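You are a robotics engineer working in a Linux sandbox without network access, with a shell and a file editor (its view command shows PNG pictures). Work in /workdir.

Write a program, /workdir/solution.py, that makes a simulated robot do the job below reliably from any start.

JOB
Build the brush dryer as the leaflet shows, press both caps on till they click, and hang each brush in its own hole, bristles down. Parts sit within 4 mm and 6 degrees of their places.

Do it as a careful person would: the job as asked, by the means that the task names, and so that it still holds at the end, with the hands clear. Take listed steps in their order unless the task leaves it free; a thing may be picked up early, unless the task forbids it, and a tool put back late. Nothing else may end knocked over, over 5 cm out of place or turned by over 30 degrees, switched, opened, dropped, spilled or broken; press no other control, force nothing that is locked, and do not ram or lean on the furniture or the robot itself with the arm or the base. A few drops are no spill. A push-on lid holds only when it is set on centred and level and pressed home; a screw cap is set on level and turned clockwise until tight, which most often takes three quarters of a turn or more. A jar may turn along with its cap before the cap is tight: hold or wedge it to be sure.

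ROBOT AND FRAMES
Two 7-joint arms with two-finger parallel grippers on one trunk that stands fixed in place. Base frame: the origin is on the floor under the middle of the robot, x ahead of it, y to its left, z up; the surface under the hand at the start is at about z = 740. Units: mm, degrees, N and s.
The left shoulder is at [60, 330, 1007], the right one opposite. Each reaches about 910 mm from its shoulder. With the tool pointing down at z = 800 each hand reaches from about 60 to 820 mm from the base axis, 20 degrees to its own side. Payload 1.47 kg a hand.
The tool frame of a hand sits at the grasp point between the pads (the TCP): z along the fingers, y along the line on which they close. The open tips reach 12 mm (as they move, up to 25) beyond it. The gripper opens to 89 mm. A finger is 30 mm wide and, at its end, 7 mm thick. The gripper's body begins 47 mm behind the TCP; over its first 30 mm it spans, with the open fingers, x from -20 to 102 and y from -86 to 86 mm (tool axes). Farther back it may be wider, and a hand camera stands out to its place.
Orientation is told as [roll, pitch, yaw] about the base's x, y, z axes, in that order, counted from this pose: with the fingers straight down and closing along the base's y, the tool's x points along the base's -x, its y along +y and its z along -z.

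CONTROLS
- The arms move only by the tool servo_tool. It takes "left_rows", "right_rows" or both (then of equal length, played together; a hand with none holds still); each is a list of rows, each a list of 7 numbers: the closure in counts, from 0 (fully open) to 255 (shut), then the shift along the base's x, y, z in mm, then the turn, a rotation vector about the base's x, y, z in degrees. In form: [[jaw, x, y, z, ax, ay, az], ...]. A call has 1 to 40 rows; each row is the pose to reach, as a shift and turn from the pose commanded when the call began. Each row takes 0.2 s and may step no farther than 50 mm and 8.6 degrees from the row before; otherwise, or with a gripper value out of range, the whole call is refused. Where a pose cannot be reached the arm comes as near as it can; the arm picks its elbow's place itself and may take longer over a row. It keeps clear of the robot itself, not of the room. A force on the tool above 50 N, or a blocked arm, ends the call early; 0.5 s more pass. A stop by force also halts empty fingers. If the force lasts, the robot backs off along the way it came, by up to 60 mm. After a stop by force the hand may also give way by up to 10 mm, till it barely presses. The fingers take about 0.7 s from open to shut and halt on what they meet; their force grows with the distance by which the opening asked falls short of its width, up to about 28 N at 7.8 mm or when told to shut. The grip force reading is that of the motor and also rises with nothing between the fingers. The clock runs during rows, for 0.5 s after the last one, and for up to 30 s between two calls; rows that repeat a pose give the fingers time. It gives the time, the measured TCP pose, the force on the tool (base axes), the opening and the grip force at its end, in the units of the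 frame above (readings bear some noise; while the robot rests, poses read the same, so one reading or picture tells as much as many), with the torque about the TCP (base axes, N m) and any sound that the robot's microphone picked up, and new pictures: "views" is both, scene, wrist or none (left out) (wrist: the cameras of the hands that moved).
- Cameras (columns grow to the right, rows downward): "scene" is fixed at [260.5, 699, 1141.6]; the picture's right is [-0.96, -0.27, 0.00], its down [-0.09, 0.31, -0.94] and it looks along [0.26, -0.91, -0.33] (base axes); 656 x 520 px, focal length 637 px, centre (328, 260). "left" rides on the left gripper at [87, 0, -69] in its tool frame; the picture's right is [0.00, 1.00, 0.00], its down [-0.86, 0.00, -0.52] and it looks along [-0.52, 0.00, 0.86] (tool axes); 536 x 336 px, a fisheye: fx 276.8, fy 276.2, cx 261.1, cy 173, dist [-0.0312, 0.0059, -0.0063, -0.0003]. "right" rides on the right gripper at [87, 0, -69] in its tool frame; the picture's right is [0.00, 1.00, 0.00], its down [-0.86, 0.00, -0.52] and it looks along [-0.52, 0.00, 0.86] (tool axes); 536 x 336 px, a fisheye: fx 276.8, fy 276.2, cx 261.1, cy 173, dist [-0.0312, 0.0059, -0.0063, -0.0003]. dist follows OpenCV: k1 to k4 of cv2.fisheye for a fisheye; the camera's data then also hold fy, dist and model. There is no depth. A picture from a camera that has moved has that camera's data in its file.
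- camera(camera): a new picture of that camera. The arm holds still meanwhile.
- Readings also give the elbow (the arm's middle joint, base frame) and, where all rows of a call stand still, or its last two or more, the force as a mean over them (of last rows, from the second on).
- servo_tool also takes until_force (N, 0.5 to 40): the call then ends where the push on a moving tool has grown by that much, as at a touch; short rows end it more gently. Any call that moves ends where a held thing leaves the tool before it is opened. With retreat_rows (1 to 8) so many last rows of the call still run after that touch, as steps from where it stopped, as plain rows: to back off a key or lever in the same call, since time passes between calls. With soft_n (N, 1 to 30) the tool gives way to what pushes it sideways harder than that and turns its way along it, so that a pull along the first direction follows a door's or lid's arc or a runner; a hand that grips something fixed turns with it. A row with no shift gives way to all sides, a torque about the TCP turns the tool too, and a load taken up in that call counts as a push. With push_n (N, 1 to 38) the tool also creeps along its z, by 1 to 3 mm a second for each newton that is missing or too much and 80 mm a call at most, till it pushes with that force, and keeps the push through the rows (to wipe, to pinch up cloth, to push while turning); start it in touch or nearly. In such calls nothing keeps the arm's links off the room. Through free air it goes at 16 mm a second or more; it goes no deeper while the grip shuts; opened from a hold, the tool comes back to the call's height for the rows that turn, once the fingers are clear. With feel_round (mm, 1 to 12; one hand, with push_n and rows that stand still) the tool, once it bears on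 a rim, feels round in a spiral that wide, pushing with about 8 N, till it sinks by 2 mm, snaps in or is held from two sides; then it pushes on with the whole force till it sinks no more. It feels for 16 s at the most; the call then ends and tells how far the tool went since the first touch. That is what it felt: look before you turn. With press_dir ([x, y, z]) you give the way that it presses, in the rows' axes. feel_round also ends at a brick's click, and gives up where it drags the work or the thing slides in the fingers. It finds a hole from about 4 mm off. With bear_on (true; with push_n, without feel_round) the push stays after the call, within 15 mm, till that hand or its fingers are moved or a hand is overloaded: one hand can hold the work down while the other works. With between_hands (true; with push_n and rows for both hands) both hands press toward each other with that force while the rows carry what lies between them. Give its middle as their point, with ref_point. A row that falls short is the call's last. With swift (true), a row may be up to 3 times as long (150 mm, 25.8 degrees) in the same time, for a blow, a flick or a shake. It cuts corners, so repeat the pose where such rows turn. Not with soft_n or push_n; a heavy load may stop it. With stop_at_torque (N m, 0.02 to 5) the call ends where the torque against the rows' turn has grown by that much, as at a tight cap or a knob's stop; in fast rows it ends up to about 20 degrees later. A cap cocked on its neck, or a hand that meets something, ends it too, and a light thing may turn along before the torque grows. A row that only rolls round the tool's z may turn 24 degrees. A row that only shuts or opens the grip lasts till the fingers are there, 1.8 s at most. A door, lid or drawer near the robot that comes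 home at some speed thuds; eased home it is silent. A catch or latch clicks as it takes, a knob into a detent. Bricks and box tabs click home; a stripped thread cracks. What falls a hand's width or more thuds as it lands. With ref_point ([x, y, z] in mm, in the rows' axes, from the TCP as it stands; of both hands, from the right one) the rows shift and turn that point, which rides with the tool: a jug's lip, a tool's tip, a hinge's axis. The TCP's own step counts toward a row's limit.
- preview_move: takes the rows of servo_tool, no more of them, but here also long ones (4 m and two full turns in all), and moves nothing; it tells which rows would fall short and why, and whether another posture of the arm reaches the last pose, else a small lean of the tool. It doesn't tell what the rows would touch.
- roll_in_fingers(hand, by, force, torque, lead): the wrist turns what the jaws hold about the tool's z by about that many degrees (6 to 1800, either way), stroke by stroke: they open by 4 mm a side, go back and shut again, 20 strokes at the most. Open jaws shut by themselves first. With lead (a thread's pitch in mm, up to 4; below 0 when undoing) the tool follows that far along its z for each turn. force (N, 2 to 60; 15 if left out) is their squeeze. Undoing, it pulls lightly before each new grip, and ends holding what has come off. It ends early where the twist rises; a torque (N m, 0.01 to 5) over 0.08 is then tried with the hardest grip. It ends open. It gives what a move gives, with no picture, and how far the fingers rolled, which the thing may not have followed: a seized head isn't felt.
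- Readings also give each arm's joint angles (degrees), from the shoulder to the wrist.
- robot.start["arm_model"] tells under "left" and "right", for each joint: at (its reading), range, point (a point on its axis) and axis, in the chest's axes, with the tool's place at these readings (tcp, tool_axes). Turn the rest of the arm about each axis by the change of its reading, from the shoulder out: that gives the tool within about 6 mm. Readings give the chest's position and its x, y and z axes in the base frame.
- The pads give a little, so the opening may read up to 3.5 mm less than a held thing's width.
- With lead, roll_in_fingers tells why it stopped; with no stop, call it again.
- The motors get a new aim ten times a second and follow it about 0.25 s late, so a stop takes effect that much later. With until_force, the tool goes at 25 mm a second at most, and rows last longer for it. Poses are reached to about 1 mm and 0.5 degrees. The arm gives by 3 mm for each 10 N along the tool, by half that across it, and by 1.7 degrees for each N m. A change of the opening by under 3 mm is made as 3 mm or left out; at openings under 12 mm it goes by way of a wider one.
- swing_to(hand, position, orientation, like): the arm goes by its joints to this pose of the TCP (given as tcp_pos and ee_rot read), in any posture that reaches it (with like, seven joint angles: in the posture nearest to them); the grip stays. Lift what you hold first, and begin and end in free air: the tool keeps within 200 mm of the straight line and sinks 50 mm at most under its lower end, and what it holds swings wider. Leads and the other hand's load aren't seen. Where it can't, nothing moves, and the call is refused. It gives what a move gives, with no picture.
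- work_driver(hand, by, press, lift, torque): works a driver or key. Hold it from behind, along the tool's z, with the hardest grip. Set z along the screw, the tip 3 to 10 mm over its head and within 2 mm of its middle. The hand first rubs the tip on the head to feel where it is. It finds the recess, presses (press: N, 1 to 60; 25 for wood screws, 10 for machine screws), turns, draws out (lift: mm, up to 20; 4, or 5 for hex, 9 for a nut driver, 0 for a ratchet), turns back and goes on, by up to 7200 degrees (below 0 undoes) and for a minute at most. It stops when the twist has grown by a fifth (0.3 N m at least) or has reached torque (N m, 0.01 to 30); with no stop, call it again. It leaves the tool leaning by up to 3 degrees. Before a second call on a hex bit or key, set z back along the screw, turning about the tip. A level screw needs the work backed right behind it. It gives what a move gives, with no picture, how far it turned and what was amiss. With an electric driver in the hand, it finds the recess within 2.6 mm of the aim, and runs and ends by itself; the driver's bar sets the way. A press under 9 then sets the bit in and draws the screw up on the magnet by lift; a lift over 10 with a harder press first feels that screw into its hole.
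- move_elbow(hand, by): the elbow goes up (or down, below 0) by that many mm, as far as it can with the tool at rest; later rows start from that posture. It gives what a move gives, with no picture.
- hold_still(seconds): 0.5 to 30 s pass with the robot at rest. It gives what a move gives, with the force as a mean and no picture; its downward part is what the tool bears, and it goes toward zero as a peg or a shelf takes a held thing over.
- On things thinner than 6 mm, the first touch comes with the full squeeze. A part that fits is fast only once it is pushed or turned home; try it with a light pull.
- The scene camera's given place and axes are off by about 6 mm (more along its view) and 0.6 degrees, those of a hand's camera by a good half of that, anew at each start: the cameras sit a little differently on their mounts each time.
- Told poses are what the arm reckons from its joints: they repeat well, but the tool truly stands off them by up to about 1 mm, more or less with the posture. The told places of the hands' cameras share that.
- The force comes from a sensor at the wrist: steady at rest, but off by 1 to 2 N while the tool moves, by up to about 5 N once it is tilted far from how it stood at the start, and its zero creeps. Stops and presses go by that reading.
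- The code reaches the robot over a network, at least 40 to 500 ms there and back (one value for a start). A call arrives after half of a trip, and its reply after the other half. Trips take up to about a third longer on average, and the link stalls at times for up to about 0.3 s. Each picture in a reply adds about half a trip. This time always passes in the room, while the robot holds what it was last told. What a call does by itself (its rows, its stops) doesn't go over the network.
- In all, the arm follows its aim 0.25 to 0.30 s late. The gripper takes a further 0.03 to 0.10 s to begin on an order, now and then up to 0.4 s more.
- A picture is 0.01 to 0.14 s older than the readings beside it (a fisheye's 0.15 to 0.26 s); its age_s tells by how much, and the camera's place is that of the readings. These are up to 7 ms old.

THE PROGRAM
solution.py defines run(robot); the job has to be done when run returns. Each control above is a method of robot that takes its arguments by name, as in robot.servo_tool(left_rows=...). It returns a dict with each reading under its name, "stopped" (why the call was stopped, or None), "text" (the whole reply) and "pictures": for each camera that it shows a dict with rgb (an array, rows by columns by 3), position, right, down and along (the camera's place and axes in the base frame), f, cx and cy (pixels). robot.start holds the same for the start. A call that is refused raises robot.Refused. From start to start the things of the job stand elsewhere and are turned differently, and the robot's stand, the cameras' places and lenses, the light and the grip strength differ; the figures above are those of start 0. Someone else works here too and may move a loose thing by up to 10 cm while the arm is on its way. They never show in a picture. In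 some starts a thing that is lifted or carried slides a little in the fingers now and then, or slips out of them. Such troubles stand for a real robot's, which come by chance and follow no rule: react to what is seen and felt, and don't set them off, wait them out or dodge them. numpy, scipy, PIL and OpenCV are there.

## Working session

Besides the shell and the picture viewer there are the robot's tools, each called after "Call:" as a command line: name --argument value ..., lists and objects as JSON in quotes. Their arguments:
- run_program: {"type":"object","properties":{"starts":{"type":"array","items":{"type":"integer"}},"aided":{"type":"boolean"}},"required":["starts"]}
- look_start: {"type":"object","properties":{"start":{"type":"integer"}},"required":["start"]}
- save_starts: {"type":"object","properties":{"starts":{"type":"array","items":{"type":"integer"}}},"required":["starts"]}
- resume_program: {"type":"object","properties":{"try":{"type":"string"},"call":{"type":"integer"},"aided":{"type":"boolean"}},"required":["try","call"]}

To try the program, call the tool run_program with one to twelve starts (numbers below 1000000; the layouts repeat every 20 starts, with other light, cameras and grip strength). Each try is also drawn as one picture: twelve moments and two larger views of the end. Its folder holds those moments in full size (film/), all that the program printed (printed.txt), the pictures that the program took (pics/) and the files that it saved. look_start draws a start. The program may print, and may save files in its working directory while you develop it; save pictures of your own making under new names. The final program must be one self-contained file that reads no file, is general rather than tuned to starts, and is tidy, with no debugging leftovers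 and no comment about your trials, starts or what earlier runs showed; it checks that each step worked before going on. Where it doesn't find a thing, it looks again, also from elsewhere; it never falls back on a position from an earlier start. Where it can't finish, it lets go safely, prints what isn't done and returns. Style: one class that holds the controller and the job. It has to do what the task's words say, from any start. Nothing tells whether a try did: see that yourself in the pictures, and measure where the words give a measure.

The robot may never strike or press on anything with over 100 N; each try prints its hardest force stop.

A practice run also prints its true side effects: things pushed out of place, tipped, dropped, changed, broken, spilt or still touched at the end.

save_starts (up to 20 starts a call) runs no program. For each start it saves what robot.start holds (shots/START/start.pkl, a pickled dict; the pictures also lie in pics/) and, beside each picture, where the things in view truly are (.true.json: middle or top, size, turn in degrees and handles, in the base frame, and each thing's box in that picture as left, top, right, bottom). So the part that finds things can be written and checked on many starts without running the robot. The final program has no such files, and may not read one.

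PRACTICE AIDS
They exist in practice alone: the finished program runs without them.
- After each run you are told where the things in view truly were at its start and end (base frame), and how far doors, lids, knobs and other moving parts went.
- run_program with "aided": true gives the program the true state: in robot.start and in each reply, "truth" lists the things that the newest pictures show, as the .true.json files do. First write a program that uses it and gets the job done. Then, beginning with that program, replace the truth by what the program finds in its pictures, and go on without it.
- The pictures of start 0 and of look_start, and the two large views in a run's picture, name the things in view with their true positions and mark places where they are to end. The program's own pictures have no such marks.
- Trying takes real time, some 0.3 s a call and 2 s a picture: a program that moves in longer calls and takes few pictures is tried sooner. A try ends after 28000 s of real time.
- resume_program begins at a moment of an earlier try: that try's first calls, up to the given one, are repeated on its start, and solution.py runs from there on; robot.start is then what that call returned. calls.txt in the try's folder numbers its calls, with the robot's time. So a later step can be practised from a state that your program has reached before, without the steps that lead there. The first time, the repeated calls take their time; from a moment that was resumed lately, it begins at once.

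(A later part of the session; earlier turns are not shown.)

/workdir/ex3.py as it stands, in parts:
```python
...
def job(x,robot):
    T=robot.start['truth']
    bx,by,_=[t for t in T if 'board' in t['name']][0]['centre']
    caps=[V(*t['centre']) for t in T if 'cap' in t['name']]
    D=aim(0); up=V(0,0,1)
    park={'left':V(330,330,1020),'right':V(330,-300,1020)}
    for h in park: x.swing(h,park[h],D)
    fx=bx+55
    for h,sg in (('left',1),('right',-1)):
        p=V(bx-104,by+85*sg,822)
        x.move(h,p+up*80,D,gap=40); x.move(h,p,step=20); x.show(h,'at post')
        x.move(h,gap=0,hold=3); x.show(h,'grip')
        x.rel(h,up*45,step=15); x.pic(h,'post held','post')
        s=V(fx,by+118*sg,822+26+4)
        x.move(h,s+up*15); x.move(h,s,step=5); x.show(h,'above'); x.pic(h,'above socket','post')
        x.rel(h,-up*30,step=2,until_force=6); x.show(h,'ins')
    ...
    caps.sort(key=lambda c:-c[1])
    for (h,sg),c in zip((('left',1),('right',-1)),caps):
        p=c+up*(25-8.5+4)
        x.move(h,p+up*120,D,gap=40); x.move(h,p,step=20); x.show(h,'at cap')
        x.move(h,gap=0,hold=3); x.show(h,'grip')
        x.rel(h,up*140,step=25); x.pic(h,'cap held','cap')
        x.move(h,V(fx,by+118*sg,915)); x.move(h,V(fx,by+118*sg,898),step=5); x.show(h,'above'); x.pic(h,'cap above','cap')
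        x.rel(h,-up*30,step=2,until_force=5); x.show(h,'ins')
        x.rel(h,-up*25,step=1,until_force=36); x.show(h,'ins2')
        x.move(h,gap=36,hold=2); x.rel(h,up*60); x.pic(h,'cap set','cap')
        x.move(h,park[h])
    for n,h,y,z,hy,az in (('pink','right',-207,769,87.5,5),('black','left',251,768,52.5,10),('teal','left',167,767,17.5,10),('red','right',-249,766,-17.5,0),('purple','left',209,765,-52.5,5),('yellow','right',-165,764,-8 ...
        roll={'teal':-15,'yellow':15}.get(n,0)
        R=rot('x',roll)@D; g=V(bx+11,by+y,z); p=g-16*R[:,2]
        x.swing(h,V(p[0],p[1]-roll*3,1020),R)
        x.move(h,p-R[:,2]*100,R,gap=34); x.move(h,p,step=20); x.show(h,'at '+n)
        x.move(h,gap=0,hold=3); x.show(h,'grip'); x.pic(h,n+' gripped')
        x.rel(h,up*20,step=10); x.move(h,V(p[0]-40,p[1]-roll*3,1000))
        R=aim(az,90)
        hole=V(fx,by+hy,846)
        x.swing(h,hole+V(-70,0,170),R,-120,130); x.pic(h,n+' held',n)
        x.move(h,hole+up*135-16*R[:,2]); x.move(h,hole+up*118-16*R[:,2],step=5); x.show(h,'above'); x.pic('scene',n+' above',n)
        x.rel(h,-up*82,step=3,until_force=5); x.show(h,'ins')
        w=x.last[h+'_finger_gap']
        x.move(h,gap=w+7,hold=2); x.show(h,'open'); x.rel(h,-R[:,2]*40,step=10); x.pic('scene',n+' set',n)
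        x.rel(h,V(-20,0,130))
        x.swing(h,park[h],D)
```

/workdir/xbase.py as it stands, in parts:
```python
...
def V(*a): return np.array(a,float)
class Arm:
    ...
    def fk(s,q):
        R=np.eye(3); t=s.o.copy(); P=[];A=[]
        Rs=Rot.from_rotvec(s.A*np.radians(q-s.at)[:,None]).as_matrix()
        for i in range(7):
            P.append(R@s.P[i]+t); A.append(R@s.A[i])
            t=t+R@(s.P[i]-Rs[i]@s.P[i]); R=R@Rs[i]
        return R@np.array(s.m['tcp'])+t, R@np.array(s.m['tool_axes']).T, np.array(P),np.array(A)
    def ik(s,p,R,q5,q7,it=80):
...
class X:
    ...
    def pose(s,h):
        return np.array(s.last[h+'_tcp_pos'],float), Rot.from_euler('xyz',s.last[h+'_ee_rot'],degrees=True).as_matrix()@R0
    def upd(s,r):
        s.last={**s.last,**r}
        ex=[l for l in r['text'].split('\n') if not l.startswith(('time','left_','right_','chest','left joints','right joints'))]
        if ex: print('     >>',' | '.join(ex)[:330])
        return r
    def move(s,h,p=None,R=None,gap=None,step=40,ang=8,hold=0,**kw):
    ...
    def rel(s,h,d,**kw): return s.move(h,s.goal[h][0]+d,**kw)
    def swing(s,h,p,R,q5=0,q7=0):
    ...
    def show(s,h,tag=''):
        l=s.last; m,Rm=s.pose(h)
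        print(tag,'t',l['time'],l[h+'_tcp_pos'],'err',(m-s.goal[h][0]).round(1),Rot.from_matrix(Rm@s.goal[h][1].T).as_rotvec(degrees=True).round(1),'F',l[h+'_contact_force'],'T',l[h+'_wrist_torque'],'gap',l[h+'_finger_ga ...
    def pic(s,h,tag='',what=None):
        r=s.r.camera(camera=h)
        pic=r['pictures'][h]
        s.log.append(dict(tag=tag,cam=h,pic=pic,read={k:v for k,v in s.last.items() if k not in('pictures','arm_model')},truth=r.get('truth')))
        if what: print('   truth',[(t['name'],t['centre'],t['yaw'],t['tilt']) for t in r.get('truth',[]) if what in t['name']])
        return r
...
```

Call:
run_program --starts '[0]' --aided true

```text
start 0: the program crashed; ended at 195 s after 115 calls; force stops 0; side effects: dryer teal is still touched; picture: runs/006_start0/film.png
truly, at the start (base frame, mm): brush rail middle [480.0, -55.0, 765.0], turned -90.0 degrees; square post middle [414.0, 30.0, 802.0], turned -90.0 degrees; square post middle [414.0, -140.0, 802.0], turned -90.0 degrees; pink blush brush middle [500.0, -262.0, 769.0], turned -90.0 degrees; black buffing brush middle [503.0, 196.0, 768.0], turned -90.0 degrees; teal contour brush middle [502.0, 112.0, 767.0], turned -90.0 degrees; red concealer brush middle [505.0, -304.0, 766.0], turned -90.0 degrees; purple blending brush middle [504.0, 154.0, 765.0], turned -90.0 degrees; yellow liner brush middle [508.0, -220.0, 764.0], turned -90.0 degrees; post cap middle [395.0, 151.0, 756.0], turned 178.0 degrees; post cap middle [421.0, -187.0, 756.0], turned -95.0 degrees; green work board middle [518.0, -55.0, 756.0], turned -90.0 degrees; dryer foot middle [573.0, -55.0, 761.0], turned -90.0 degrees
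truly, at the end (base frame, mm): brush rail middle [574.0, -55.0, 845.0], turned -90.0 degrees; square post middle [573.0, 63.0, 808.0], turned -90.0 degrees; square post middle [574.0, -173.0, 808.0], turned -90.0 degrees; pink blush brush middle [574.0, 33.0, 866.0], turned -97.0 degrees; black buffing brush middle [574.0, -2.0, 869.0], turned -91.0 degrees; teal contour brush middle [461.0, 157.0, 985.0], turned -90.0 degrees; red concealer brush middle [505.0, -304.0, 766.0], turned -90.0 degrees; purple blending brush middle [504.0, 154.0, 765.0], turned -90.0 degrees; yellow liner brush middle [508.0, -220.0, 764.0], turned -90.0 degrees; post cap middle [573.0, 63.0, 862.0], turned 165.0 degrees; post cap middle [573.0, -172.0, 862.0], turned -101.0 degrees; green work board middle [518.0, -55.0, 756.0], turned -90.0 degrees; dryer foot middle [574.0, -55.0, 761.0], turned -90.0 degrees; dryer leaflet middle [823.0, -38.0, 873.0], turned -93.0 degrees
p t 161.5 [529.1, 195.7, 783.7] err [ 0.1 -0.3 -0.3] [-0.1  0.1 -0.2] F [0.1, -1.2, 0.0] T [-0.01, -0.01, 0.02] gap 20.5 27.6
  swing left [  61.   10.   -1.  130. -106.   77.  142.] 0.0 -> [57.7, 9.6, 2.1, 130.2, -105.8, 77.4, 141.5] [ 0.  -0.4  0.2]
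   truth [('black buffing brush', [521.0, 1.0, 990.0], -90.0, 2)]
above t 170.6 [557.6, -5.6, 964.4] err [ 0.4 -0.3  0.4] [ 0.  -0.   0.1] F [-0.3, 0.1, -0.5] T [0.0, -0.02, -0.03] gap 20.0 28.4
   truth [('black buffing brush', [576.0, -2.0, 938.0], -90.0, 2)]
     >> stopped in row 26 (left hand): the force on the tool changed by as much as was asked; the commanded pose now lies on the row's line, as far along as the tool got
ins t 176.5 [557.6, -5.8, 895.8] err [ 0.4 -0.5  0. ] [-0.1 -0.1  0.1] F [-0.6, 0.3, 0.2] T [0.02, -0.03, -0.01] gap 20.0 28.2
open t 177.9 [557.6, -5.9, 895.8] err [ 0.4 -0.6  0. ] [-0.1 -0.1  0.2] F [-0.3, 0.1, -0.2] T [0.01, -0.02, -0.03] gap 26.9 0.1
   truth [('black buffing brush', [574.0, -2.0, 869.0], -91.0, 0)]
  swing left [  0. -42.   0. 144.   0.  78.   0.] 0.0 -> [0.2, -42.1, -0.1, 143.6, 0.0, 78.5, 0.1] [-0.3 -0.3  0.4]
  swing left [ 13.   1.   0. 109.  16.  67.   8.] 0.0 -> [7.9, 0.9, 5.6, 108.9, 15.8, 67.6, 7.9] [-0.2  0.7  0.2]
at teal t 190.8 [529.8, 116.2, 783.1] err [0.8 0.1 0.6] [0.  0.2 0. ] F [0.6, -0.1, 0.1] T [0.02, 0.08, -0.03] gap 34.0 0.1
grip t 192.6 [529.8, 116.1, 783.3] err [ 0.8 -0.   0.8] [-0.   0.2  0.1] F [0.4, -1.0, 0.8] T [0.0, 0.06, -0.01] gap 18.4 28.0
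Traceback (most recent call last):
  File "solution.py", line 81, in run
    try: job(x,robot)
         ~~~^^^^^^^^^
  File "solution.py", line 133, in job
    x.swing(h,hole+V(-70,0,170),R,-120,130); x.pic(h,n+' held',n)
    ~~~~~~~^^^^^^^^^^^^^^^^^^^^^^^^^^^^^^^^
  File "solution.py", line 63, in swing
    r=s.upd(s.r.swing_to(hand=h,position=[float(x) for x in p],orientation=[float(x) for x in e],like=[float(x) for x in q]))
            ~~~~~~~~~~~~^^^^^^^^^^^^^^^^^^^^^^^^^^^^^^^^^^^^^^^^^^^^^^^^^^^^^^^^^^^^^^^^^^^^^^^^^^^^^^^^^^^^^^^^^^^^^^^^^^^^
Refused: it found no way there; nothing moved
```

```bash
cd /workdir; sed 's/the force on the tool changed by as much as was asked; the commanded pose now lies on the row.s line, as far along as the tool got/TOUCH/' runs/006_start0/printed.txt | cut -c1-260 | head -84
```

```text
  swing left [  0. -42.   0. 144.   0.  78.   0.] 0.0 -> [-0.2, -42.2, 0.0, 143.7, 0.2, 78.3, -0.1] [ 0.   0.2 -0.1]
  swing right [  6. -42.   0. 143.  -0.  78.   6.] 0.0 -> [5.8, -41.8, 0.4, 143.5, 0.4, 78.1, 6.0] [0.  0.3 0.2]
at post t 11.6 [414.1, 29.8, 822.0] err [ 0.1 -0.2  0. ] [-0.1  0.1  0.1] F [0.1, 0.3, 0.1] T [-0.04, 0.02, 0.0] gap 40.5 0.2
grip t 13.3 [413.7, 30.2, 821.7] err [-0.3  0.2 -0.3] [-0.1  0.1  0.1] F [-0.1, -0.3, 0.0] T [0.07, 0.0, 0.0] gap 16.1 28.3
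   truth [('square post', [414.0, 30.0, 848.0], -90.0, 0), ('square post', [414.0, -140.0, 802.0], -90.0, 0), ('post cap', [395.0, 151.0, 756.0], 178.0, 0), ('post cap', [421.0, -187.0, 756.0], -95.0, 0)]
above t 17.4 [572.8, 62.6, 851.6] err [-0.2 -0.4 -0.4] [ 0.1 -0.1  0. ] F [-0.3, 0.1, -0.2] T [-0.02, -0.04, 0.0] gap 16.1 28.1
   truth [('square post', [573.0, 63.0, 833.0], -90.0, 0), ('square post', [414.0, -140.0, 802.0], -90.0, 0), ('post cap', [395.0, 151.0, 756.0], 178.0, 0), ('post cap', [421.0, -187.0, 756.0], -95.0, 0)]
     >> stopped in row 15 (left hand): TOUCH
ins t 21.1 [573.0, 63.1, 827.5] err [0.  0.1 0. ] [ 0.1 -0.1  0.1] F [-0.2, 0.2, 0.6] T [0.0, 0.01, 0.0] gap 16.1 27.5
     >> stopped in row 6 (left hand): TOUCH
ins2 t 22.8 [573.2, 62.9, 827.5] err [ 0.2 -0.1  0. ] [ 0.1 -0.1  0.1] F [-0.1, 0.0, -0.2] T [0.02, 0.02, 0.0] gap 16.1 27.6
   truth [('square post', [574.0, 63.0, 808.0], -90.0, 0), ('square post', [414.0, -140.0, 802.0], -90.0, 0), ('post cap', [395.0, 151.0, 756.0], 178.0, 0), ('post cap', [421.0, -187.0, 756.0], -95.0, 0)]
at post t 33.3 [413.5, -140.8, 822.5] err [-0.5 -0.8  0.5] [ 0.3 -0.2  0. ] F [0.2, 0.2, -0.2] T [-0.04, 0.02, 0.01] gap 40.5 0.0
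grip t 35.0 [413.5, -140.8, 822.5] err [-0.5 -0.8  0.5] [ 0.3 -0.2  0. ] F [0.1, 0.0, -0.3] T [0.03, 0.01, 0.01] gap 16.1 28.2
   truth [('square post', [574.0, 63.0, 808.0], -90.0, 0), ('square post', [414.0, -141.0, 847.0], -90.0, 1), ('post cap', [395.0, 151.0, 756.0], 178.0, 0), ('post cap', [421.0, -187.0, 756.0], -95.0, 0)]
above t 39.1 [573.1, -173.6, 851.7] err [ 0.1 -0.6 -0.3] [ 0.3 -0.2  0. ] F [0.0, 0.1, 0.0] T [-0.01, 0.01, 0.0] gap 16.1 27.8
   truth [('square post', [574.0, 63.0, 808.0], -90.0, 0), ('square post', [573.0, -174.0, 832.0], -90.0, 1), ('post cap', [395.0, 151.0, 756.0], 178.0, 0), ('post cap', [421.0, -187.0, 756.0], -95.0, 0)]
     >> stopped in row 15 (right hand): TOUCH
ins t 42.8 [573.3, -173.2, 828.2] err [ 0.3 -0.2  0. ] [ 0.3 -0.2  0. ] F [-0.3, 0.0, 0.8] T [-0.01, -0.01, 0.0] gap 16.1 27.9
     >> stopped in row 6 (right hand): TOUCH
ins2 t 44.6 [573.5, -172.8, 828.2] err [0.5 0.2 0. ] [ 0.2 -0.2  0. ] F [-0.5, -0.1, 0.8] T [-0.05, -0.01, 0.0] gap 16.1 28.1
   truth [('square post', [574.0, 63.0, 808.0], -90.0, 0), ('square post', [574.0, -172.0, 808.0], -90.0, 0), ('post cap', [395.0, 151.0, 756.0], 178.0, 0), ('post cap', [421.0, -187.0, 756.0], -95.0, 0)]
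at rail t 55.4 [479.4, -54.2, 777.3] err [-0.6  0.8 -0.7] [-0.1 -0.1  0.2] F [0.2, 0.0, 0.1] T [0.01, 0.03, 0.0] gap 46.7 0.1
grip t 57.0 [480.3, -54.4, 777.4] err [ 0.3  0.6 -0.6] [-0.1 -0.   0.2] F [0.1, -0.2, 0.7] T [-0.16, 0.04, 0.0] gap 29.9 27.9
   truth [('brush rail', [480.0, -55.0, 890.0], -90.0, 0)]
above t 61.0 [573.0, -54.6, 888.9] err [ 0.   0.4 -1.1] [-0.1 -0.   0.2] F [0.0, -0.3, -0.8] T [0.05, 0.0, 0.0] gap 29.9 27.7
   truth [('brush rail', [573.0, -55.0, 877.0], -90.0, 0)]
     >> stopped in row 21 (left hand): TOUCH
ins t 65.8 [573.8, -55.6, 857.4] err [ 0.8 -0.6  0. ] [-0.1 -0.   0.2] F [0.0, -0.2, 0.7] T [0.21, 0.05, 0.01] gap 29.9 28.0
   truth [('brush rail', [574.0, -55.0, 845.0], -90.0, 0)]
at cap t 76.3 [395.0, 151.2, 776.5] err [0.  0.2 0. ] [0.1 0.  0.1] F [0.2, -0.4, 0.0] T [0.06, 0.02, -0.01] gap 40.5 0.1
grip t 77.9 [395.0, 151.3, 776.2] err [ 0.   0.3 -0.3] [0.1 0.  0.1] F [0.1, -0.4, -0.3] T [0.06, 0.01, -0.01] gap 18.9 28.0
   truth [('post cap', [394.0, 152.0, 897.0], 178.0, 0), ('post cap', [421.0, -187.0, 756.0], -95.0, 0)]
above t 84.3 [572.9, 62.9, 898.5] err [-0.1 -0.1  0.5] [0.1 0.  0.1] F [-0.1, -0.2, 0.0] T [0.04, -0.01, -0.01] gap 18.9 28.0
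   truth [('post cap', [573.0, 64.0, 879.0], 178.0, 0), ('post cap', [421.0, -187.0, 756.0], -95.0, 0)]
     >> stopped in row 12 (left hand): TOUCH
ins t 87.3 [573.9, 62.7, 881.4] err [ 0.9 -0.3  0. ] [-0.   0.1  0.2] F [0.0, -0.4, 0.9] T [0.06, 0.02, 0.0] gap 18.9 28.0
ins2 t 92.9 [578.4, 60.4, 877.6] err [0. 0. 0.] [0. 0. 0.] F [-1.6, 1.5, 27.8] T [0.17, 0.14, -0.03] gap 18.9 28.0
   truth [('post cap', [573.0, 63.0, 862.0], 166.0, 0), ('post cap', [421.0, -187.0, 756.0], -95.0, 0)]
at cap t 102.3 [420.7, -187.6, 776.4] err [-0.3 -0.6 -0.1] [ 0.2 -0.2  0. ] F [0.1, 0.2, 0.1] T [-0.03, -0.01, -0.01] gap 40.0 0.1
grip t 104.0 [420.7, -186.8, 776.1] err [-0.3  0.2 -0.4] [ 0.3 -0.2  0. ] F [-0.1, 0.1, 0.0] T [-0.02, -0.03, 0.0] gap 18.9 28.0
   truth [('post cap', [573.0, 63.0, 862.0], 166.0, 0), ('post cap', [421.0, -187.0, 897.0], -95.0, 0)]
above t 109.0 [573.0, -173.7, 897.7] err [ 0.  -0.7 -0.3] [ 0.3 -0.2  0. ] F [0.1, -0.1, 0.2] T [0.0, 0.01, 0.01] gap 18.9 27.8
   truth [('post cap', [573.0, 63.0, 862.0], 166.0, 0), ('post cap', [573.0, -174.0, 878.0], -95.0, 0)]
     >> stopped in row 11 (right hand): TOUCH
ins t 111.8 [573.6, -173.8, 881.6] err [ 0.6 -0.8  0. ] [ 0.3 -0.1  0. ] F [-0.5, 0.0, 1.0] T [0.0, -0.08, 0.01] gap 18.9 27.8
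ins2 t 117.4 [579.3, -171.7, 878.3] err [0. 0. 0.] [0. 0. 0.] F [-2.6, -0.8, 29.8] T [-0.1, 0.05, 0.01] gap 18.9 28.0
   truth [('post cap', [573.0, 63.0, 862.0], 166.0, 0), ('post cap', [573.0, -172.0, 862.0], -100.0, 0)]
  swing right [  8.  -1.   0. 109.  -0.  72.   8.] 0.0 -> [6.8, -0.7, 1.3, 109.0, 0.1, 71.9, 8.1] [-0.4 -0.9  0.1]
at pink t 129.7 [529.5, -261.9, 785.1] err [0.5 0.1 0.1] [0.  0.2 0. ] F [-0.2, 0.1, 0.0] T [-0.02, -0.05, 0.0] gap 32.9 0.1
grip t 131.5 [529.4, -262.3, 785.2] err [ 0.4 -0.3  0.2] [0.  0.2 0. ] F [-0.2, -1.2, 0.4] T [-0.05, -0.01, 0.02] gap 22.3 28.2
  swing right [  58.    6.   -2.  134. -122.   66.  147.] 0.0 -> [56.1, 6.0, 0.2, 134.3, -121.8, 66.6, 147.1] [ 0.2  0.5 -0.7]
   truth [('pink blush brush', [519.0, 34.0, 986.0], -91.0, 0)]
above t 141.2 [557.0, 31.2, 963.4] err [-0.1  0.1 -0.6] [-0.  -0.  -0.1] F [-1.1, -0.9, -1.1] T [0.0, -0.12, 0.12] gap 22.3 28.1
   truth [('pink blush brush', [573.0, 33.0, 934.0], -91.0, 0)]
     >> stopped in row 26 (right hand): TOUCH
ins t 147.2 [557.8, 31.1, 895.3] err [ 0.7 -0.   0. ] [ 0.1 -0.4 -0.2] F [-1.7, -1.2, 0.2] T [-0.02, -0.08, 0.12] gap 22.3 27.4
open t 148.6 [556.7, 30.6, 895.4] err [-0.4 -0.5  0.1] [-0.  -0.  -0.1] F [-1.4, -0.8, -0.7] T [0.0, -0.1, 0.09] gap 29.9 0.0
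   truth [('pink blush brush', [573.0, 33.0, 866.0], -91.0, 0)]
  swing right [  6. -42.   0. 143.  -0.  78.   6.] 0.0 -> [6.2, -41.7, 0.3, 143.5, 0.0, 78.2, 6.3] [-0.1  0.4 -0.2]
  swing left [ 16.   2.   0. 106.  -0.  72.  16.] 0.0 -> [12.9, 2.0, 3.1, 105.8, -0.1, 72.3, 15.7] [ 0.  -0.1 -0.3]
at black t 159.7 [529.6, 195.9, 784.0] err [ 0.6 -0.1  0. ] [ 0.   0.1 -0.2] F [0.1, -0.3, -0.2] T [0.05, 0.0, -0.01] gap 32.9 0.1
grip t 161.5 [529.1, 195.7, 783.7] err [ 0.1 -0.3 -0.3] [-0.1  0.1 -0.2] F [0.1, -1.2, 0.0] T [-0.01, -0.01, 0.02] gap 20.5 27.6
  swing left [  61.   10.   -1.  130. -106.   77.  142.] 0.0 -> [57.7, 9.6, 2.1, 130.2, -105.8, 77.4, 141.5] [ 0.  -0.4  0.2]
   truth [('black buffing brush', [521.0, 1.0, 990.0], -90.0, 2)]
above t 170.6 [557.6, -5.6, 964.4] err [ 0.4 -0.3  0.4] [ 0.  -0.   0.1] F [-0.3, 0.1, -0.5] T [0.0, -0.02, -0.03] gap 20.0 28.4
   truth [('black buffing brush', [576.0, -2.0, 938.0], -90.0, 2)]
     >> stopped in row 26 (left hand): TOUCH
ins t 176.5 [557.6, -5.8, 895.8] err [ 0.4 -0.5  0. ] [-0.1 -0.1  0.1] F [-0.6, 0.3, 0.2] T [0.02, -0.03, -0.01] gap 20.0 28.2
open t 177.9 [557.6, -5.9, 895.8] err [ 0.4 -0.6  0. ] [-0.1 -0.1  0.2] F [-0.3, 0.1, -0.2] T [0.01, -0.02, -0.03] gap 26.9 0.1
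   truth [('black buffing brush', [574.0, -2.0, 869.0], -91.0, 0)]
  swing left [  0. -42.   0. 144.   0.  78.   0.] 0.0 -> [0.2, -42.1, -0.1, 143.6, 0.0, 78.5, 0.1] [-0.3 -0.3  0.4]
  swing left [ 13.   1.   0. 109.  16.  67.   8.] 0.0 -> [7.9, 0.9, 5.6, 108.9, 15.8, 67.6, 7.9] [-0.2  0.7  0.2]
at teal t 190.8 [529.8, 116.2, 783.1] err [0.8 0.1 0.6] [0.  0.2 0. ] F [0.6, -0.1, 0.1] T [0.02, 0.08, -0.03] gap 34.0 0.1
grip t 192.6 [529.8, 116.1, 783.3] err [ 0.8 -0.   0.8] [-0.   0.2  0.1] F [0.4, -1.0, 0.8] T [0.0, 0.06, -0.01] gap 18.4 28.0
Traceback (most recent call last):
  File "solution.py", line 81, in run
    try: job(x,robot)
         ~~~^^^^^^^^^
  File "solution.py", line 133, in job
```

View /workdir/runs/006_start0/film.png

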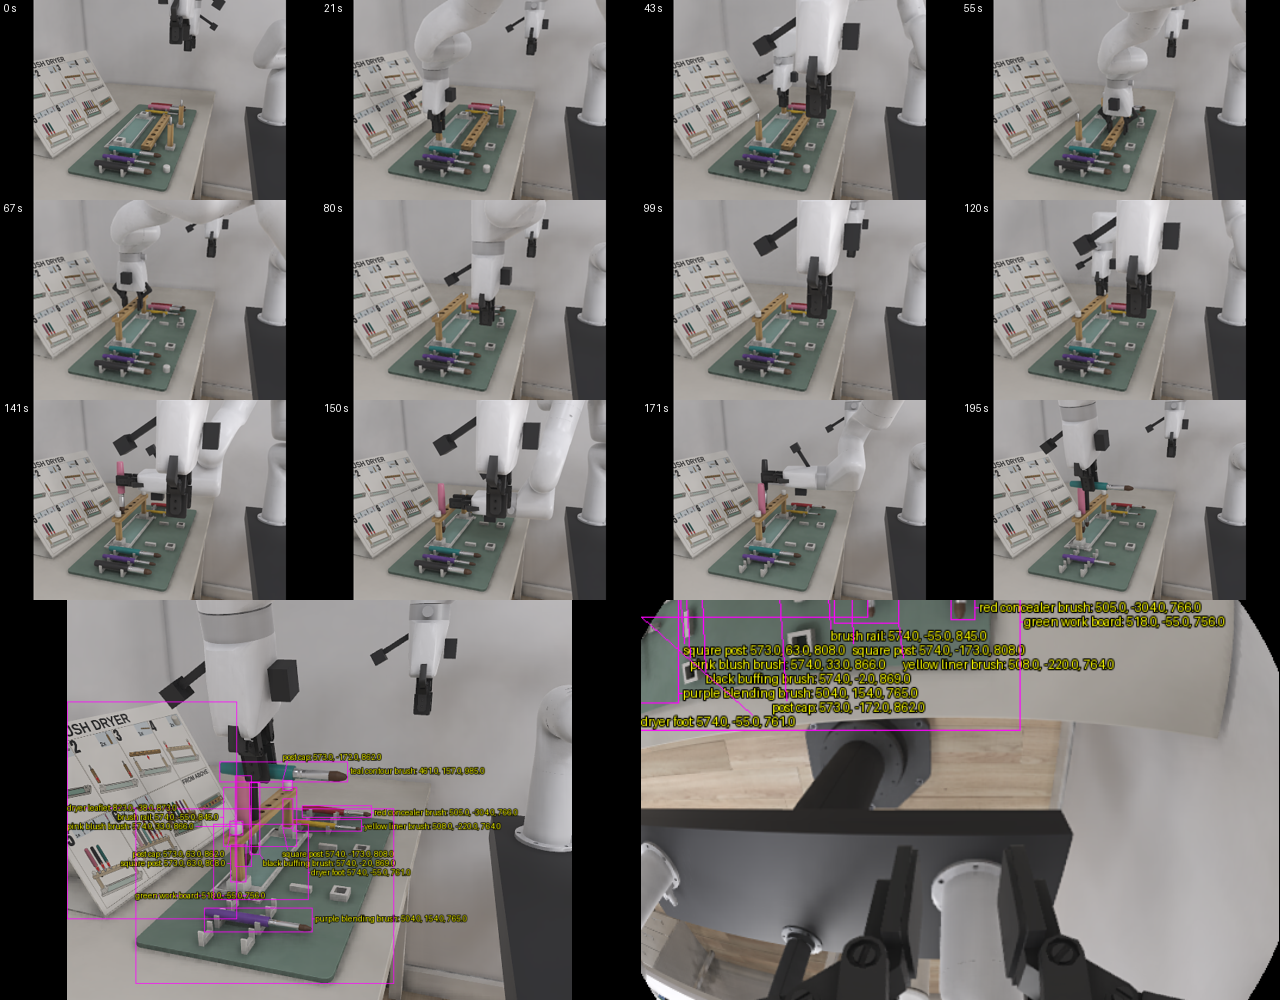

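```bash
cd /workdir; cat >> xbase.py <<'E'
    def glide(s,h,p,R,q5=0,q7=0):
        p=np.array(p,float); a=s.arm[h]
        q1,err=a.ik(p,R,q5,q7); q0=np.array(s.last[h+'_joint angles'])
        p0,Rc=s.goal[h]
        fine=[a.fk(q0+(q1-q0)*f)[:2] for f in np.linspace(0,1,61)]
        cost=np.r_[0,np.cumsum([max(np.linalg.norm(b[0]-c[0])/40,Rot.from_matrix(b[1]@c[1].T).magnitude()*57.3/7.5) for b,c in zip(fine,fine[1:])])]
        n=int(np.ceil(cost[-1])); rows=[]
        d0=p0-fine[0][0]; d1=p-fine[-1][0]; P=[]
        for f in np.interp(np.arange(1,n+1)/n*cost[-1],cost,np.linspace(0,1,61)):
            pp,RR=a.fk(q0+(q1-q0)*f)[:2]; pp=pp+d0*(1-f)+d1*f; P.append(pp)
            if f>.9999: RR=R
            rows.append([s.jaw[h],*(pp-p0),*Rot.from_matrix(RR@Rc.T).as_rotvec(degrees=True)])
        r=s.upd(s.r.servo_tool(**{h+'_rows':[[float(x) for x in r] for r in rows]}))
        m,Rm=s.pose(h)
        s.goal[h]=(p,R) if np.linalg.norm(m-p)<3 else (m,Rm)
        print('  glide',h,n,q1.round(),round(err,1),'->',s.last[h+'_joint angles'],(m-p).round(1),'box',np.min(P,0).round(),np.max(P,0).round())
E
python3 - <<'E'
s=open('/workdir/ex3.py').read()
s=s.replace("""        x.rel(h,-up*25,step=1,until_force=36); x.show(h,'ins2')
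        x.move(h,gap=36,hold=2); x.rel(h,up*60); x.pic(h,'cap set','cap')
""","""        x.move(h,gap=30,hold=2); x.rel(h,up*25); x.move(h,gap=0,hold=2)
        x.rel(h,-up*20,step=2,until_force=4); x.show(h,'on cap')
        if h=='left':
            x.move(h,hold=20,push_n=38); x.show(h,'pushed')
        else:
            for k in range(8):
                x.rel(h,-up*4,step=2); x.show(h,'pushed')
                if x.last[h+'_contact_force'][2]>36: break
        x.move(h,V(fx,by+118*sg,950),D); x.pic(h,'cap set','cap')
""")
s=s.replace("x.swing(h,hole+V(-70,0,170),R,-120,130)","x.glide(h,hole+V(-70,0,170),R,-120,130)").replace("        x.swing(h,park[h],D)\n","        x.glide(h,park[h],D)\n").replace("x.swing(h,V(p[0],p[1]-roll*3,1020),R)","x.move(h,V(p[0],p[1]-roll*3,1020),R)")
s=s.replace("hole=V(fx,by+hy,846)","hole=V(fx,by+hy,852)").replace("    fx=bx+55","    bx+=.4; fx=bx+55").replace("'right':V(330,-300,1020)","'right':V(330,-330,1020)")
open('/workdir/ex3.py','w').write(s)
E
cat xbase.py ex3.py > solution.py
cat > pr.sh <<'E'
#!/bin/bash
sed 's/the force on the tool changed by as much as was asked; the commanded pose now lies on the row.s line, as far along as the tool got/TOUCH/' runs/$1*/printed.txt | cut -c1-${2:-240}
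E
chmod +x pr.sh
```

```text
(no output)
```

Call:
run_program --starts '[0]' --aided true

```text
start 0: the program ran to its end; ended at 333 s after 191 calls; force stops 0; side effects: dryer teal does not stay where it was left; picture: runs/007_start0/film.png
truly, at the start (base frame, mm): brush rail middle [480.0, -55.0, 765.0], turned -90.0 degrees; square post middle [414.0, 30.0, 802.0], turned -90.0 degrees; square post middle [414.0, -140.0, 802.0], turned -90.0 degrees; pink blush brush middle [500.0, -262.0, 769.0], turned -90.0 degrees; black buffing brush middle [503.0, 196.0, 768.0], turned -90.0 degrees; teal contour brush middle [502.0, 112.0, 767.0], turned -90.0 degrees; red concealer brush middle [505.0, -304.0, 766.0], turned -90.0 degrees; purple blending brush middle [504.0, 154.0, 765.0], turned -90.0 degrees; yellow liner brush middle [508.0, -220.0, 764.0], turned -90.0 degrees; post cap middle [395.0, 151.0, 756.0], turned 178.0 degrees; post cap middle [421.0, -187.0, 756.0], turned -95.0 degrees; green work board middle [518.0, -55.0, 756.0], turned -90.0 degrees; dryer foot middle [573.0, -55.0, 761.0], turned -90.0 degrees
truly, at the end (base frame, mm): brush rail middle [573.0, -54.0, 845.0], turned -90.0 degrees; square post middle [574.0, 63.0, 808.0], turned -91.0 degrees; square post middle [573.0, -173.0, 808.0], turned -90.0 degrees; pink blush brush middle [573.0, 35.0, 867.0], turned -34.0 degrees; black buffing brush middle [575.0, -1.0, 870.0], turned 13.0 degrees; teal contour brush middle [573.0, -37.0, 868.0], turned -108.0 degrees; red concealer brush middle [574.0, -72.0, 871.0], turned 173.0 degrees; purple blending brush middle [574.0, -107.0, 870.0], turned -102.0 degrees; yellow liner brush middle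 [573.0, -143.0, 874.0], turned -172.0 degrees; post cap middle [574.0, 63.0, 861.0], turned 178.0 degrees; post cap middle [573.0, -173.0, 861.0], turned -96.0 degrees; green work board middle [518.0, -54.0, 756.0], turned -90.0 degrees
T [-0.03, 0.0, -0.02] gap 14.0 27.8
  glide left 16 [  66.   21.   -1.  114. -104.   75.  137.] 0.0 -> [82.1, 21.9, -19.9, 113.6, -100.2, 70.1, 137.5] [ 0.   0.2 -0.1] box [ 489. -108.  977.] [ 538.  157. 1022.]
   truth [('purple blending brush', [520.0, -105.0, 996.0], -96.0, 0)]
above t 282.7 [558.2, -108.1, 970.1] err [0.7 0.8 0.1] [-0. -0.  0.] F [0.0, 0.3, -0.3] T [0.0, -0.02, -0.04] gap 14.0 27.9
   truth [('purple blending brush', [575.0, -106.0, 944.0], -96.0, 0)]
     >> stopped in row 28 (left hand): the force on the tool changed by as much as was asked; the commanded pose now lies on the row's line, as far along as the tool got
ins t 289.0 [558.7, -108.8, 896.2] err [1.2 0.1 0. ] [-0. -0.  0.] F [-0.4, 0.4, 0.5] T [0.03, 0.0, -0.01] gap 14.0 28.6
open t 290.4 [558.3, -108.0, 896.0] err [ 0.8  0.9 -0.2] [-0. -0. -0.] F [0.1, 0.3, -0.1] T [0.0, -0.01, -0.05] gap 20.7 0.0
   truth [('purple blending brush', [575.0, -107.0, 870.0], -97.0, 0)]
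  glide left 18 [  0. -42.   0. 144.   0.  78.   0.] 0.0 -> [58.4, -58.6, -37.7, 141.4, -31.7, 90.7, 35.9] [ 0.  -0.4 -0.5] box [ 330.  -76. 1012.] [ 541.  336. 1031.]
at yellow t 303.8 [530.2, -223.4, 779.0] err [ 0.8  0.7 -0.5] [ 0.4  0.4 -0.3] F [-0.3, -0.3, 0.1] T [0.02, -0.06, -0.01] gap 34.0 0.1
grip t 305.6 [529.7, -223.8, 779.5] err [0.3 0.3 0. ] [ 0.3  0.4 -0.1] F [-0.6, -2.5, 0.1] T [-0.03, -0.03, 0.08] gap 12.4 27.7
  glide right 20 [  42.  -16.   -4.  156. -135.   60.  152.] 0.0 -> [45.2, -16.0, -7.3, 156.1, -135.1, 60.7, 151.8] [ 0.6  0.4 -0.3] box [ 469. -338.  958.] [ 527. -142. 1023.]
   truth [('yellow liner brush', [520.0, -142.0, 1000.0], -118.0, 0)]
above t 317.1 [557.7, -141.3, 969.5] err [ 0.3  1.2 -0.5] [0.2 0.2 0.1] F [-1.1, -0.5, -0.4] T [-0.02, -0.06, 0.07] gap 12.4 27.7
   truth [('yellow liner brush', [573.0, -141.0, 948.0], -118.0, 0)]
     >> stopped in row 28 (right hand): the force on the tool changed by as much as was asked; the commanded pose now lies on the row's line, as far along as the tool got
ins t 323.5 [558.0, -141.6, 895.5] err [0.6 0.9 0. ] [0.2 0.1 0.1] F [-0.9, -0.6, 0.1] T [-0.02, -0.11, 0.08] gap 12.4 27.9
open t 324.8 [558.0, -141.7, 895.5] err [0.6 0.8 0. ] [0.2 0.1 0.1] F [-1.3, -0.6, -0.5] T [-0.02, -0.09, 0.08] gap 20.0 0.1
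   truth [('yellow liner brush', [579.0, -143.0, 874.0], -150.0, 6)]
  glide right 20 [  0. -42.   0. 144.  -0.  78.   0.] 0.0 -> [45.5, -51.2, -31.4, 142.2, -23.9, 85.2, 27.3] [ 0.2  1.  -0.8] box [ 330. -409. 1003.] [ 510. -173. 1046.]
```

```bash
cd /workdir; ./pr.sh 007 230 | sed -n '28,125p'
```

```text
     >> stopped in row 21 (left hand): TOUCH
ins t 65.2 [574.1, -55.5, 857.8] err [ 0.7 -0.5  0. ] [-0.1 -0.2  0.1] F [-0.1, 0.0, 0.4] T [-0.02, 0.03, -0.01] gap 29.9 28.4
   truth [('brush rail', [574.0, -55.0, 845.0], -90.0, 0)]
at cap t 75.9 [395.4, 151.0, 775.9] err [ 0.4  0.  -0.6] [ 0.2 -0.1 -0.2] F [0.2, -0.1, 0.0] T [0.01, 0.02, -0.01] gap 40.5 0.0
grip t 77.7 [395.2, 151.5, 775.9] err [ 0.2  0.5 -0.6] [ 0.2 -0.1 -0.2] F [0.5, -0.1, -0.1] T [0.02, 0.06, 0.0] gap 18.9 27.5
   truth [('post cap', [395.0, 151.0, 895.0], 178.0, 0), ('post cap', [421.0, -187.0, 756.0], -95.0, 0)]
above t 84.0 [573.5, 63.7, 898.0] err [0.1 0.7 0. ] [ 0.3 -0.1 -0.2] F [0.2, -0.2, -0.3] T [0.03, 0.03, -0.01] gap 18.9 27.9
   truth [('post cap', [573.0, 64.0, 879.0], 178.0, 0), ('post cap', [421.0, -187.0, 756.0], -95.0, 0)]
     >> stopped in row 12 (left hand): TOUCH
ins t 87.1 [573.5, 62.8, 881.2] err [ 0.1 -0.2  0. ] [ 0.3 -0.1 -0.2] F [0.4, -0.3, 0.4] T [0.04, 0.04, -0.01] gap 18.9 27.9
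     >> stopped in row 9 (left hand): TOUCH
on cap t 93.9 [573.5, 62.7, 894.6] err [ 0.1 -0.3  0. ] [ 0.2 -0.1 -0.2] F [0.1, -0.1, 0.8] T [0.02, 0.04, 0.0] gap 0.0 22.1
     >> heard: snap
pushed t 98.7 [579.3, 59.9, 893.2] err [0. 0. 0.] [0. 0. 0.] F [-4.5, 3.4, 37.9] T [0.13, 0.31, -0.02] gap 0.0 21.3
   truth [('post cap', [574.0, 62.0, 861.0], 179.0, 1), ('post cap', [421.0, -187.0, 756.0], -95.0, 0)]
at cap t 106.6 [420.6, -187.2, 776.6] err [-0.4 -0.2  0.1] [0.1 0.  0.1] F [0.1, 0.2, 0.2] T [-0.02, 0.0, 0.01] gap 40.0 0.1
grip t 108.2 [420.3, -187.3, 776.3] err [-0.7 -0.3 -0.2] [0.1 0.  0.1] F [-0.3, 0.0, 0.3] T [-0.01, -0.04, 0.0] gap 18.9 27.8
   truth [('post cap', [574.0, 62.0, 861.0], 179.0, 0), ('post cap', [422.0, -187.0, 896.0], -95.0, 0)]
above t 113.0 [573.2, -172.9, 897.0] err [-0.2  0.1 -1. ] [0.1 0.1 0.1] F [-0.1, -0.1, -0.1] T [0.01, -0.02, 0.0] gap 18.9 28.0
   truth [('post cap', [574.0, 62.0, 861.0], 179.0, 0), ('post cap', [574.0, -173.0, 878.0], -95.0, 0)]
     >> stopped in row 11 (right hand): TOUCH
ins t 115.9 [573.1, -172.8, 881.6] err [-0.3  0.2  0. ] [ 0.1 -0.1  0.1] F [-0.2, 0.0, 0.5] T [-0.01, -0.02, 0.0] gap 18.9 28.0
     >> stopped in row 9 (right hand): TOUCH
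on cap t 122.0 [573.9, -172.7, 894.9] err [0.5 0.3 0. ] [ 0.1 -0.2  0.1] F [-0.3, -0.1, 0.8] T [-0.02, -0.02, 0.0] gap 0.0 22.4
pushed t 123.0 [574.3, -172.5, 894.7] err [0. 0. 0.] [0. 0. 0.] F [-0.7, -0.4, 6.2] T [0.01, -0.01, -0.01] gap 0.0 21.9
pushed t 123.9 [575.2, -172.7, 894.5] err [0. 0. 0.] [0. 0. 0.] F [-1.3, -0.4, 11.3] T [0.01, 0.01, -0.01] gap 0.0 22.1
pushed t 124.9 [575.9, -171.7, 894.3] err [0. 0. 0.] [0. 0. 0.] F [-2.0, -0.4, 17.0] T [-0.04, 0.02, 0.0] gap 0.0 22.1
pushed t 125.9 [577.2, -170.9, 894.2] err [0. 0. 0.] [0. 0. 0.] F [-2.1, -0.8, 21.4] T [-0.02, 0.1, -0.01] gap 0.0 22.0
     >> heard: snap
pushed t 126.8 [578.2, -171.1, 893.5] err [0. 0. 0.] [0. 0. 0.] F [-3.0, -1.5, 26.3] T [0.0, 0.18, -0.01] gap 0.0 21.9
pushed t 127.8 [578.6, -170.9, 893.4] err [0. 0. 0.] [0. 0. 0.] F [-3.6, -2.2, 31.0] T [0.02, 0.23, 0.0] gap 0.0 22.2
pushed t 128.8 [579.6, -171.0, 893.4] err [0. 0. 0.] [0. 0. 0.] F [-4.6, -2.4, 37.0] T [-0.05, 0.28, 0.02] gap 0.0 21.7
   truth [('post cap', [574.0, 63.0, 861.0], 179.0, 0), ('post cap', [574.0, -173.0, 861.0], -95.0, 0)]
at pink t 137.3 [529.5, -261.5, 783.5] err [ 0.1  0.5 -1.5] [ 0.1  0.1 -0.1] F [0.2, 0.1, 0.1] T [-0.02, 0.02, 0.0] gap 34.0 0.1
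grip t 139.1 [529.2, -262.3, 783.8] err [-0.2 -0.3 -1.2] [ 0.1  0.1 -0.1] F [-0.5, -2.4, 0.5] T [-0.06, -0.07, 0.03] gap 22.3 27.2
  glide right 18 [  58.    5.   -2.  134. -121.   66.  146.] 0.0 -> [17.7, 6.6, 39.3, 134.5, -122.9, 68.9, 144.4] [ 0.1  1.  -0.6] box [ 486. -273.  975.] [ 550.   32. 1022.]
   truth [('pink blush brush', [518.0, 34.0, 992.0], -91.0, 0)]
above t 148.9 [558.0, 31.1, 968.8] err [ 0.5 -0.  -1.2] [-0.1  0.1  0. ] F [-1.0, -0.7, -0.8] T [-0.01, -0.08, 0.09] gap 22.3 28.1
   truth [('pink blush brush', [572.0, 33.0, 939.0], -91.0, 0)]
     >> stopped in row 28 (right hand): TOUCH
ins t 155.2 [558.5, 31.5, 895.1] err [1.  0.4 0. ] [ 0.  -0.1 -0.1] F [-1.3, -1.1, 0.1] T [-0.01, -0.11, 0.09] gap 22.1 28.1
open t 156.6 [557.9, 31.1, 894.8] err [ 0.4 -0.  -0.3] [ 0.  -0.1 -0.1] F [-0.9, -1.0, -0.8] T [0.0, -0.12, 0.12] gap 28.8 0.0
   truth [('pink blush brush', [573.0, 33.0, 866.0], -91.0, 0)]
  glide right 21 [  0. -42.   0. 144.  -0.  78.   0.] 0.0 -> [14.7, -42.9, -10.9, 143.5, -7.2, 78.9, 8.3] [ 0.3  1.1 -0.1] box [ 330. -373. 1011.] [ 531.   -6. 1051.]
at black t 170.0 [530.0, 196.6, 784.5] err [0.6 0.6 0.5] [-0.1  0.1 -0.1] F [0.0, 0.0, -0.3] T [0.0, -0.02, -0.01] gap 34.0 0.1
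grip t 171.8 [529.6, 195.7, 784.5] err [ 0.2 -0.3  0.5] [-0.2  0.1 -0.1] F [-0.4, -2.4, 0.3] T [-0.05, -0.02, 0.02] gap 20.0 27.9
  glide left 17 [  61.    9.   -1.  130. -106.   77.  141.] 0.0 -> [23.2, 10.8, 38.2, 130.5, -108.6, 82.4, 138.9] [0.3 1.3 0.5] box [480.  -2. 965.] [ 524.  211. 1022.]
   truth [('black buffing brush', [520.0, 2.0, 996.0], -89.0, 0)]
above t 182.6 [558.4, -3.9, 971.2] err [0.8 1.4 1.2] [0.3 0.1 0.2] F [-0.3, 0.0, -0.4] T [0.0, -0.02, 0.0] gap 20.0 28.1
   truth [('black buffing brush', [575.0, -1.0, 945.0], -89.0, 0)]
     >> stopped in row 28 (left hand): TOUCH
ins t 188.9 [558.5, -4.7, 895.6] err [0.9 0.6 0. ] [ 0.  -0.   0.3] F [0.0, 0.0, -0.2] T [0.0, 0.0, 0.0] gap 20.0 28.4
open t 190.3 [558.1, -4.2, 895.4] err [ 0.5  1.1 -0.2] [ 0.  -0.  -0.2] F [-0.1, 0.0, -0.2] T [0.01, -0.03, -0.01] gap 26.9 0.1
   truth [('black buffing brush', [575.0, -1.0, 869.0], -89.0, 0)]
  glide left 20 [  0. -42.   0. 144.   0.  78.   0.] 0.0 -> [15.2, -43.0, -11.1, 143.6, -7.7, 78.9, 8.3] [ 0.1 -0.4 -0.6] box [ 330.   22. 1008.] [ 516.  359. 1037.]
at teal t 203.8 [529.7, 116.1, 782.1] err [ 0.3 -0.  -0.4] [-0.1  0.  -0.2] F [0.6, -0.1, 0.1] T [0.02, 0.08, -0.04] gap 34.0 0.2
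grip t 205.6 [529.7, 115.8, 782.0] err [ 0.3 -0.3 -0.5] [-0.1  0.  -0.1] F [0.5, -1.8, 0.3] T [0.01, 0.07, 0.01] gap 18.4 28.3
  glide left 19 [  63.   14.   -1.  124. -103.   78.  139.] 0.0 -> [49.0, 14.1, 13.9, 123.9, -105.2, 80.6, 138.2] [ 0.2 -0.4 -0.6] box [468. -38. 943.] [ 522.  180. 1022.]
   truth [('teal contour brush', [519.0, -35.0, 994.0], -76.0, 0)]
above t 215.2 [557.9, -39.8, 969.5] err [ 0.3  0.5 -0.5] [ 0.1  0.1 -0.1] F [-0.1, 0.2, -0.3] T [0.01, -0.02, -0.02] gap 18.4 27.3
   truth [('teal contour brush', [574.0, -37.0, 942.0], -76.0, 0)]
     >> stopped in row 28 (left hand): TOUCH
ins t 221.6 [558.8, -40.1, 895.6] err [1.2 0.2 0. ] [ 0. -0. -0.] F [-0.3, 0.5, -0.5] T [0.01, -0.05, -0.07] gap 18.4 28.1
open t 222.9 [558.0, -40.4, 895.4] err [ 0.4 -0.1 -0.2] [ 0. -0. -0.] F [-0.1, 0.4, -0.1] T [0.01, -0.02, -0.07] gap 24.8 0.0
   truth [('teal contour brush', [575.0, -37.0, 868.0], -76.0, 0)]
  glide left 19 [  0. -42.   0. 144.   0.  78.   0.] 0.0 -> [37.9, -48.2, -26.8, 142.5, -19.8, 82.9, 21.8] [ 0.6 -0.3  0.2] box [ 330.  -10. 1010.] [ 522.  345. 1039.]
at red t 236.7 [530.9, -303.4, 782.6] err [1.5 0.6 0.6] [ 0.2 -0.  -0.3] F [0.2, 0.2, 0.7] T [-0.04, 0.01, 0.0] gap 34.0 0.0
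grip t 238.4 [530.4, -304.0, 782.8] err [1.  0.  0.8] [ 0.1  0.1 -0.2] F [-0.1, -2.3, 0.6] T [-0.1, -0.04, 0.06] gap 16.3 27.9
  glide right 19 [  50.   -7.   -2.  148. -125.   65.  149.] 0.0 -> [26.6, -7.2, 21.0, 147.3, -124.6, 62.6, 150.6] [0.3 1.  0.1] box [ 480. -326.  975.] [ 535.  -72. 1023.]
   truth [('red concealer brush', [520.0, -71.0, 996.0], -101.0, 0)]
above t 248.5 [558.3, -71.2, 970.1] err [0.9 1.3 0.1] [0.3 0.1 0.2] F [-1.3, -0.8, -0.6] T [-0.02, -0.07, 0.12] gap 16.1 27.9
   truth [('red concealer brush', [575.0, -71.0, 944.0], -101.0, 0)]
     >> stopped in row 28 (right hand): TOUCH
ins t 254.8 [558.4, -71.1, 896.2] err [1.  1.4 0. ] [ 0.4 -0.1  0.1] F [-1.4, -1.1, 0.0] T [-0.03, -0.06, 0.12] gap 16.1 27.7
open t 256.2 [558.4, -71.1, 896.2] err [1.  1.4 0. ] [ 0.4 -0.1  0.1] F [-1.2, -0.7, -0.4] T [-0.02, -0.05, 0.09] gap 22.8 0.1
   truth [('red concealer brush', [575.0, -71.0, 870.0], -101.0, 0)]
  glide right 20 [  0. -42.   0. 144.  -0.  78.   0.] 0.0 -> [32.3, -46.4, -23.2, 142.9, -16.4, 81.5, 18.6] [ 0.6  1.6 -0.2] box [ 330. -386. 1007.] [ 515. -105. 1051.]
at purple t 270.3 [530.2, 153.7, 780.6] err [ 0.8 -0.3 -0.4] [0. 0. 0.] F [0.2, 0.5, 0.1] T [-0.06, 0.01, -0.01] gap 34.0 0.1
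grip t 272.1 [529.4, 153.6, 780.5] err [ 0.  -0.4 -0.5] [0. 0. 0.] F [0.1, 0.2, 0.0] T [-0.03, 0.0, -0.02] gap 14.0 27.8
  glide left 16 [  66.   21.   -1.  114. -104.   75.  137.] 0.0 -> [82.1, 21.9, -19.9, 113.6, -100.2, 70.1, 137.5] [ 0.   0.2 -0.1] box [ 489. -108.  977.] [ 538.  157. 1022.]
   truth [('purple blending brush', [520.0, -105.0, 996.0], -96.0, 0)]
above t 282.7 [558.2, -108.1, 970.1] err [0.7 0.8 0.1] [-0. -0.  0.] F [0.0, 0.3, -0.3] T [0.0, -0.02, -0.04] gap 14.0 27.9
   truth [('purple blending brush', [575.0, -106.0, 944.0], -96.0, 0)]
     >> stopped in row 28 (left hand): TOUCH
ins t 289.0 [558.7, -108.8, 896.2] err [1.2 0.1 0. ] [-0. -0.  0.] F [-0.4, 0.4, 0.5] T [0.03, 0.0, -0.01] gap 14.0 28.6
open t 290.4 [558.3, -108.0, 896.0] err [ 0.8  0.9 -0.2] [-0. -0. -0.] F [0.1, 0.3, -0.1] T [0.0, -0.01, -0.05] gap 20.7 0.0
   truth [('purple blending brush', [575.0, -107.0, 870.0], -97.0, 0)]
  glide left 18 [  0. -42.   0. 144.   0.  78.   0.] 0.0 -> [58.4, -58.6, -37.7, 141.4, -31.7, 90.7, 35.9] [ 0.  -0.4 -0.5] box [ 330.  -76. 1012.] [ 541.  336. 1031.]
at yellow t 303.8 [530.2, -223.4, 779.0] err [ 0.8  0.7 -0.5] [ 0.4  0.4 -0.3] F [-0.3, -0.3, 0.1] T [0.02, -0.06, -0.01] gap 34.0 0.1
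grip t 305.6 [529.7, -223.8, 779.5] err [0.3 0.3 0. ] [ 0.3  0.4 -0.1] F [-0.6, -2.5, 0.1] T [-0.03, -0.03, 0.08] gap 12.4 27.7
  glide right 20 [  42.  -16.   -4.  156. -135.   60.  152.] 0.0 -> [45.2, -16.0, -7.3, 156.1, -135.1, 60.7, 151.8] [ 0.6  0.4 -0.3] box [ 469. -338.  958.] [ 527. -142. 1023.]
   truth [('yellow liner brush', [520.0, -142.0, 1000.0], -118.0, 0)]
above t 317.1 [557.7, -141.3, 969.5] err [ 0.3  1.2 -0.5] [0.2 0.2 0.1] F [-1.1, -0.5, -0.4] T [-0.02, -0.06, 0.07] gap 12.4 27.7
   truth [('yellow liner brush', [573.0, -141.0, 948.0], -118.0, 0)]
     >> stopped in row 28 (right hand): TOUCH
ins t 323.5 [558.0, -141.6, 895.5] err [0.6 0.9 0. ] [0.2 0.1 0.1] F [-0.9, -0.6, 0.1] T [-0.02, -0.11, 0.08] gap 12.4 27.9
open t 324.8 [558.0, -141.7, 895.5] err [0.6 0.8 0. ] [0.2 0.1 0.1] F [-1.3, -0.6, -0.5] T [-0.02, -0.09, 0.08] gap 20.0 0.1
   truth [('yellow liner brush', [579.0, -143.0, 874.0], -150.0, 6)]
```

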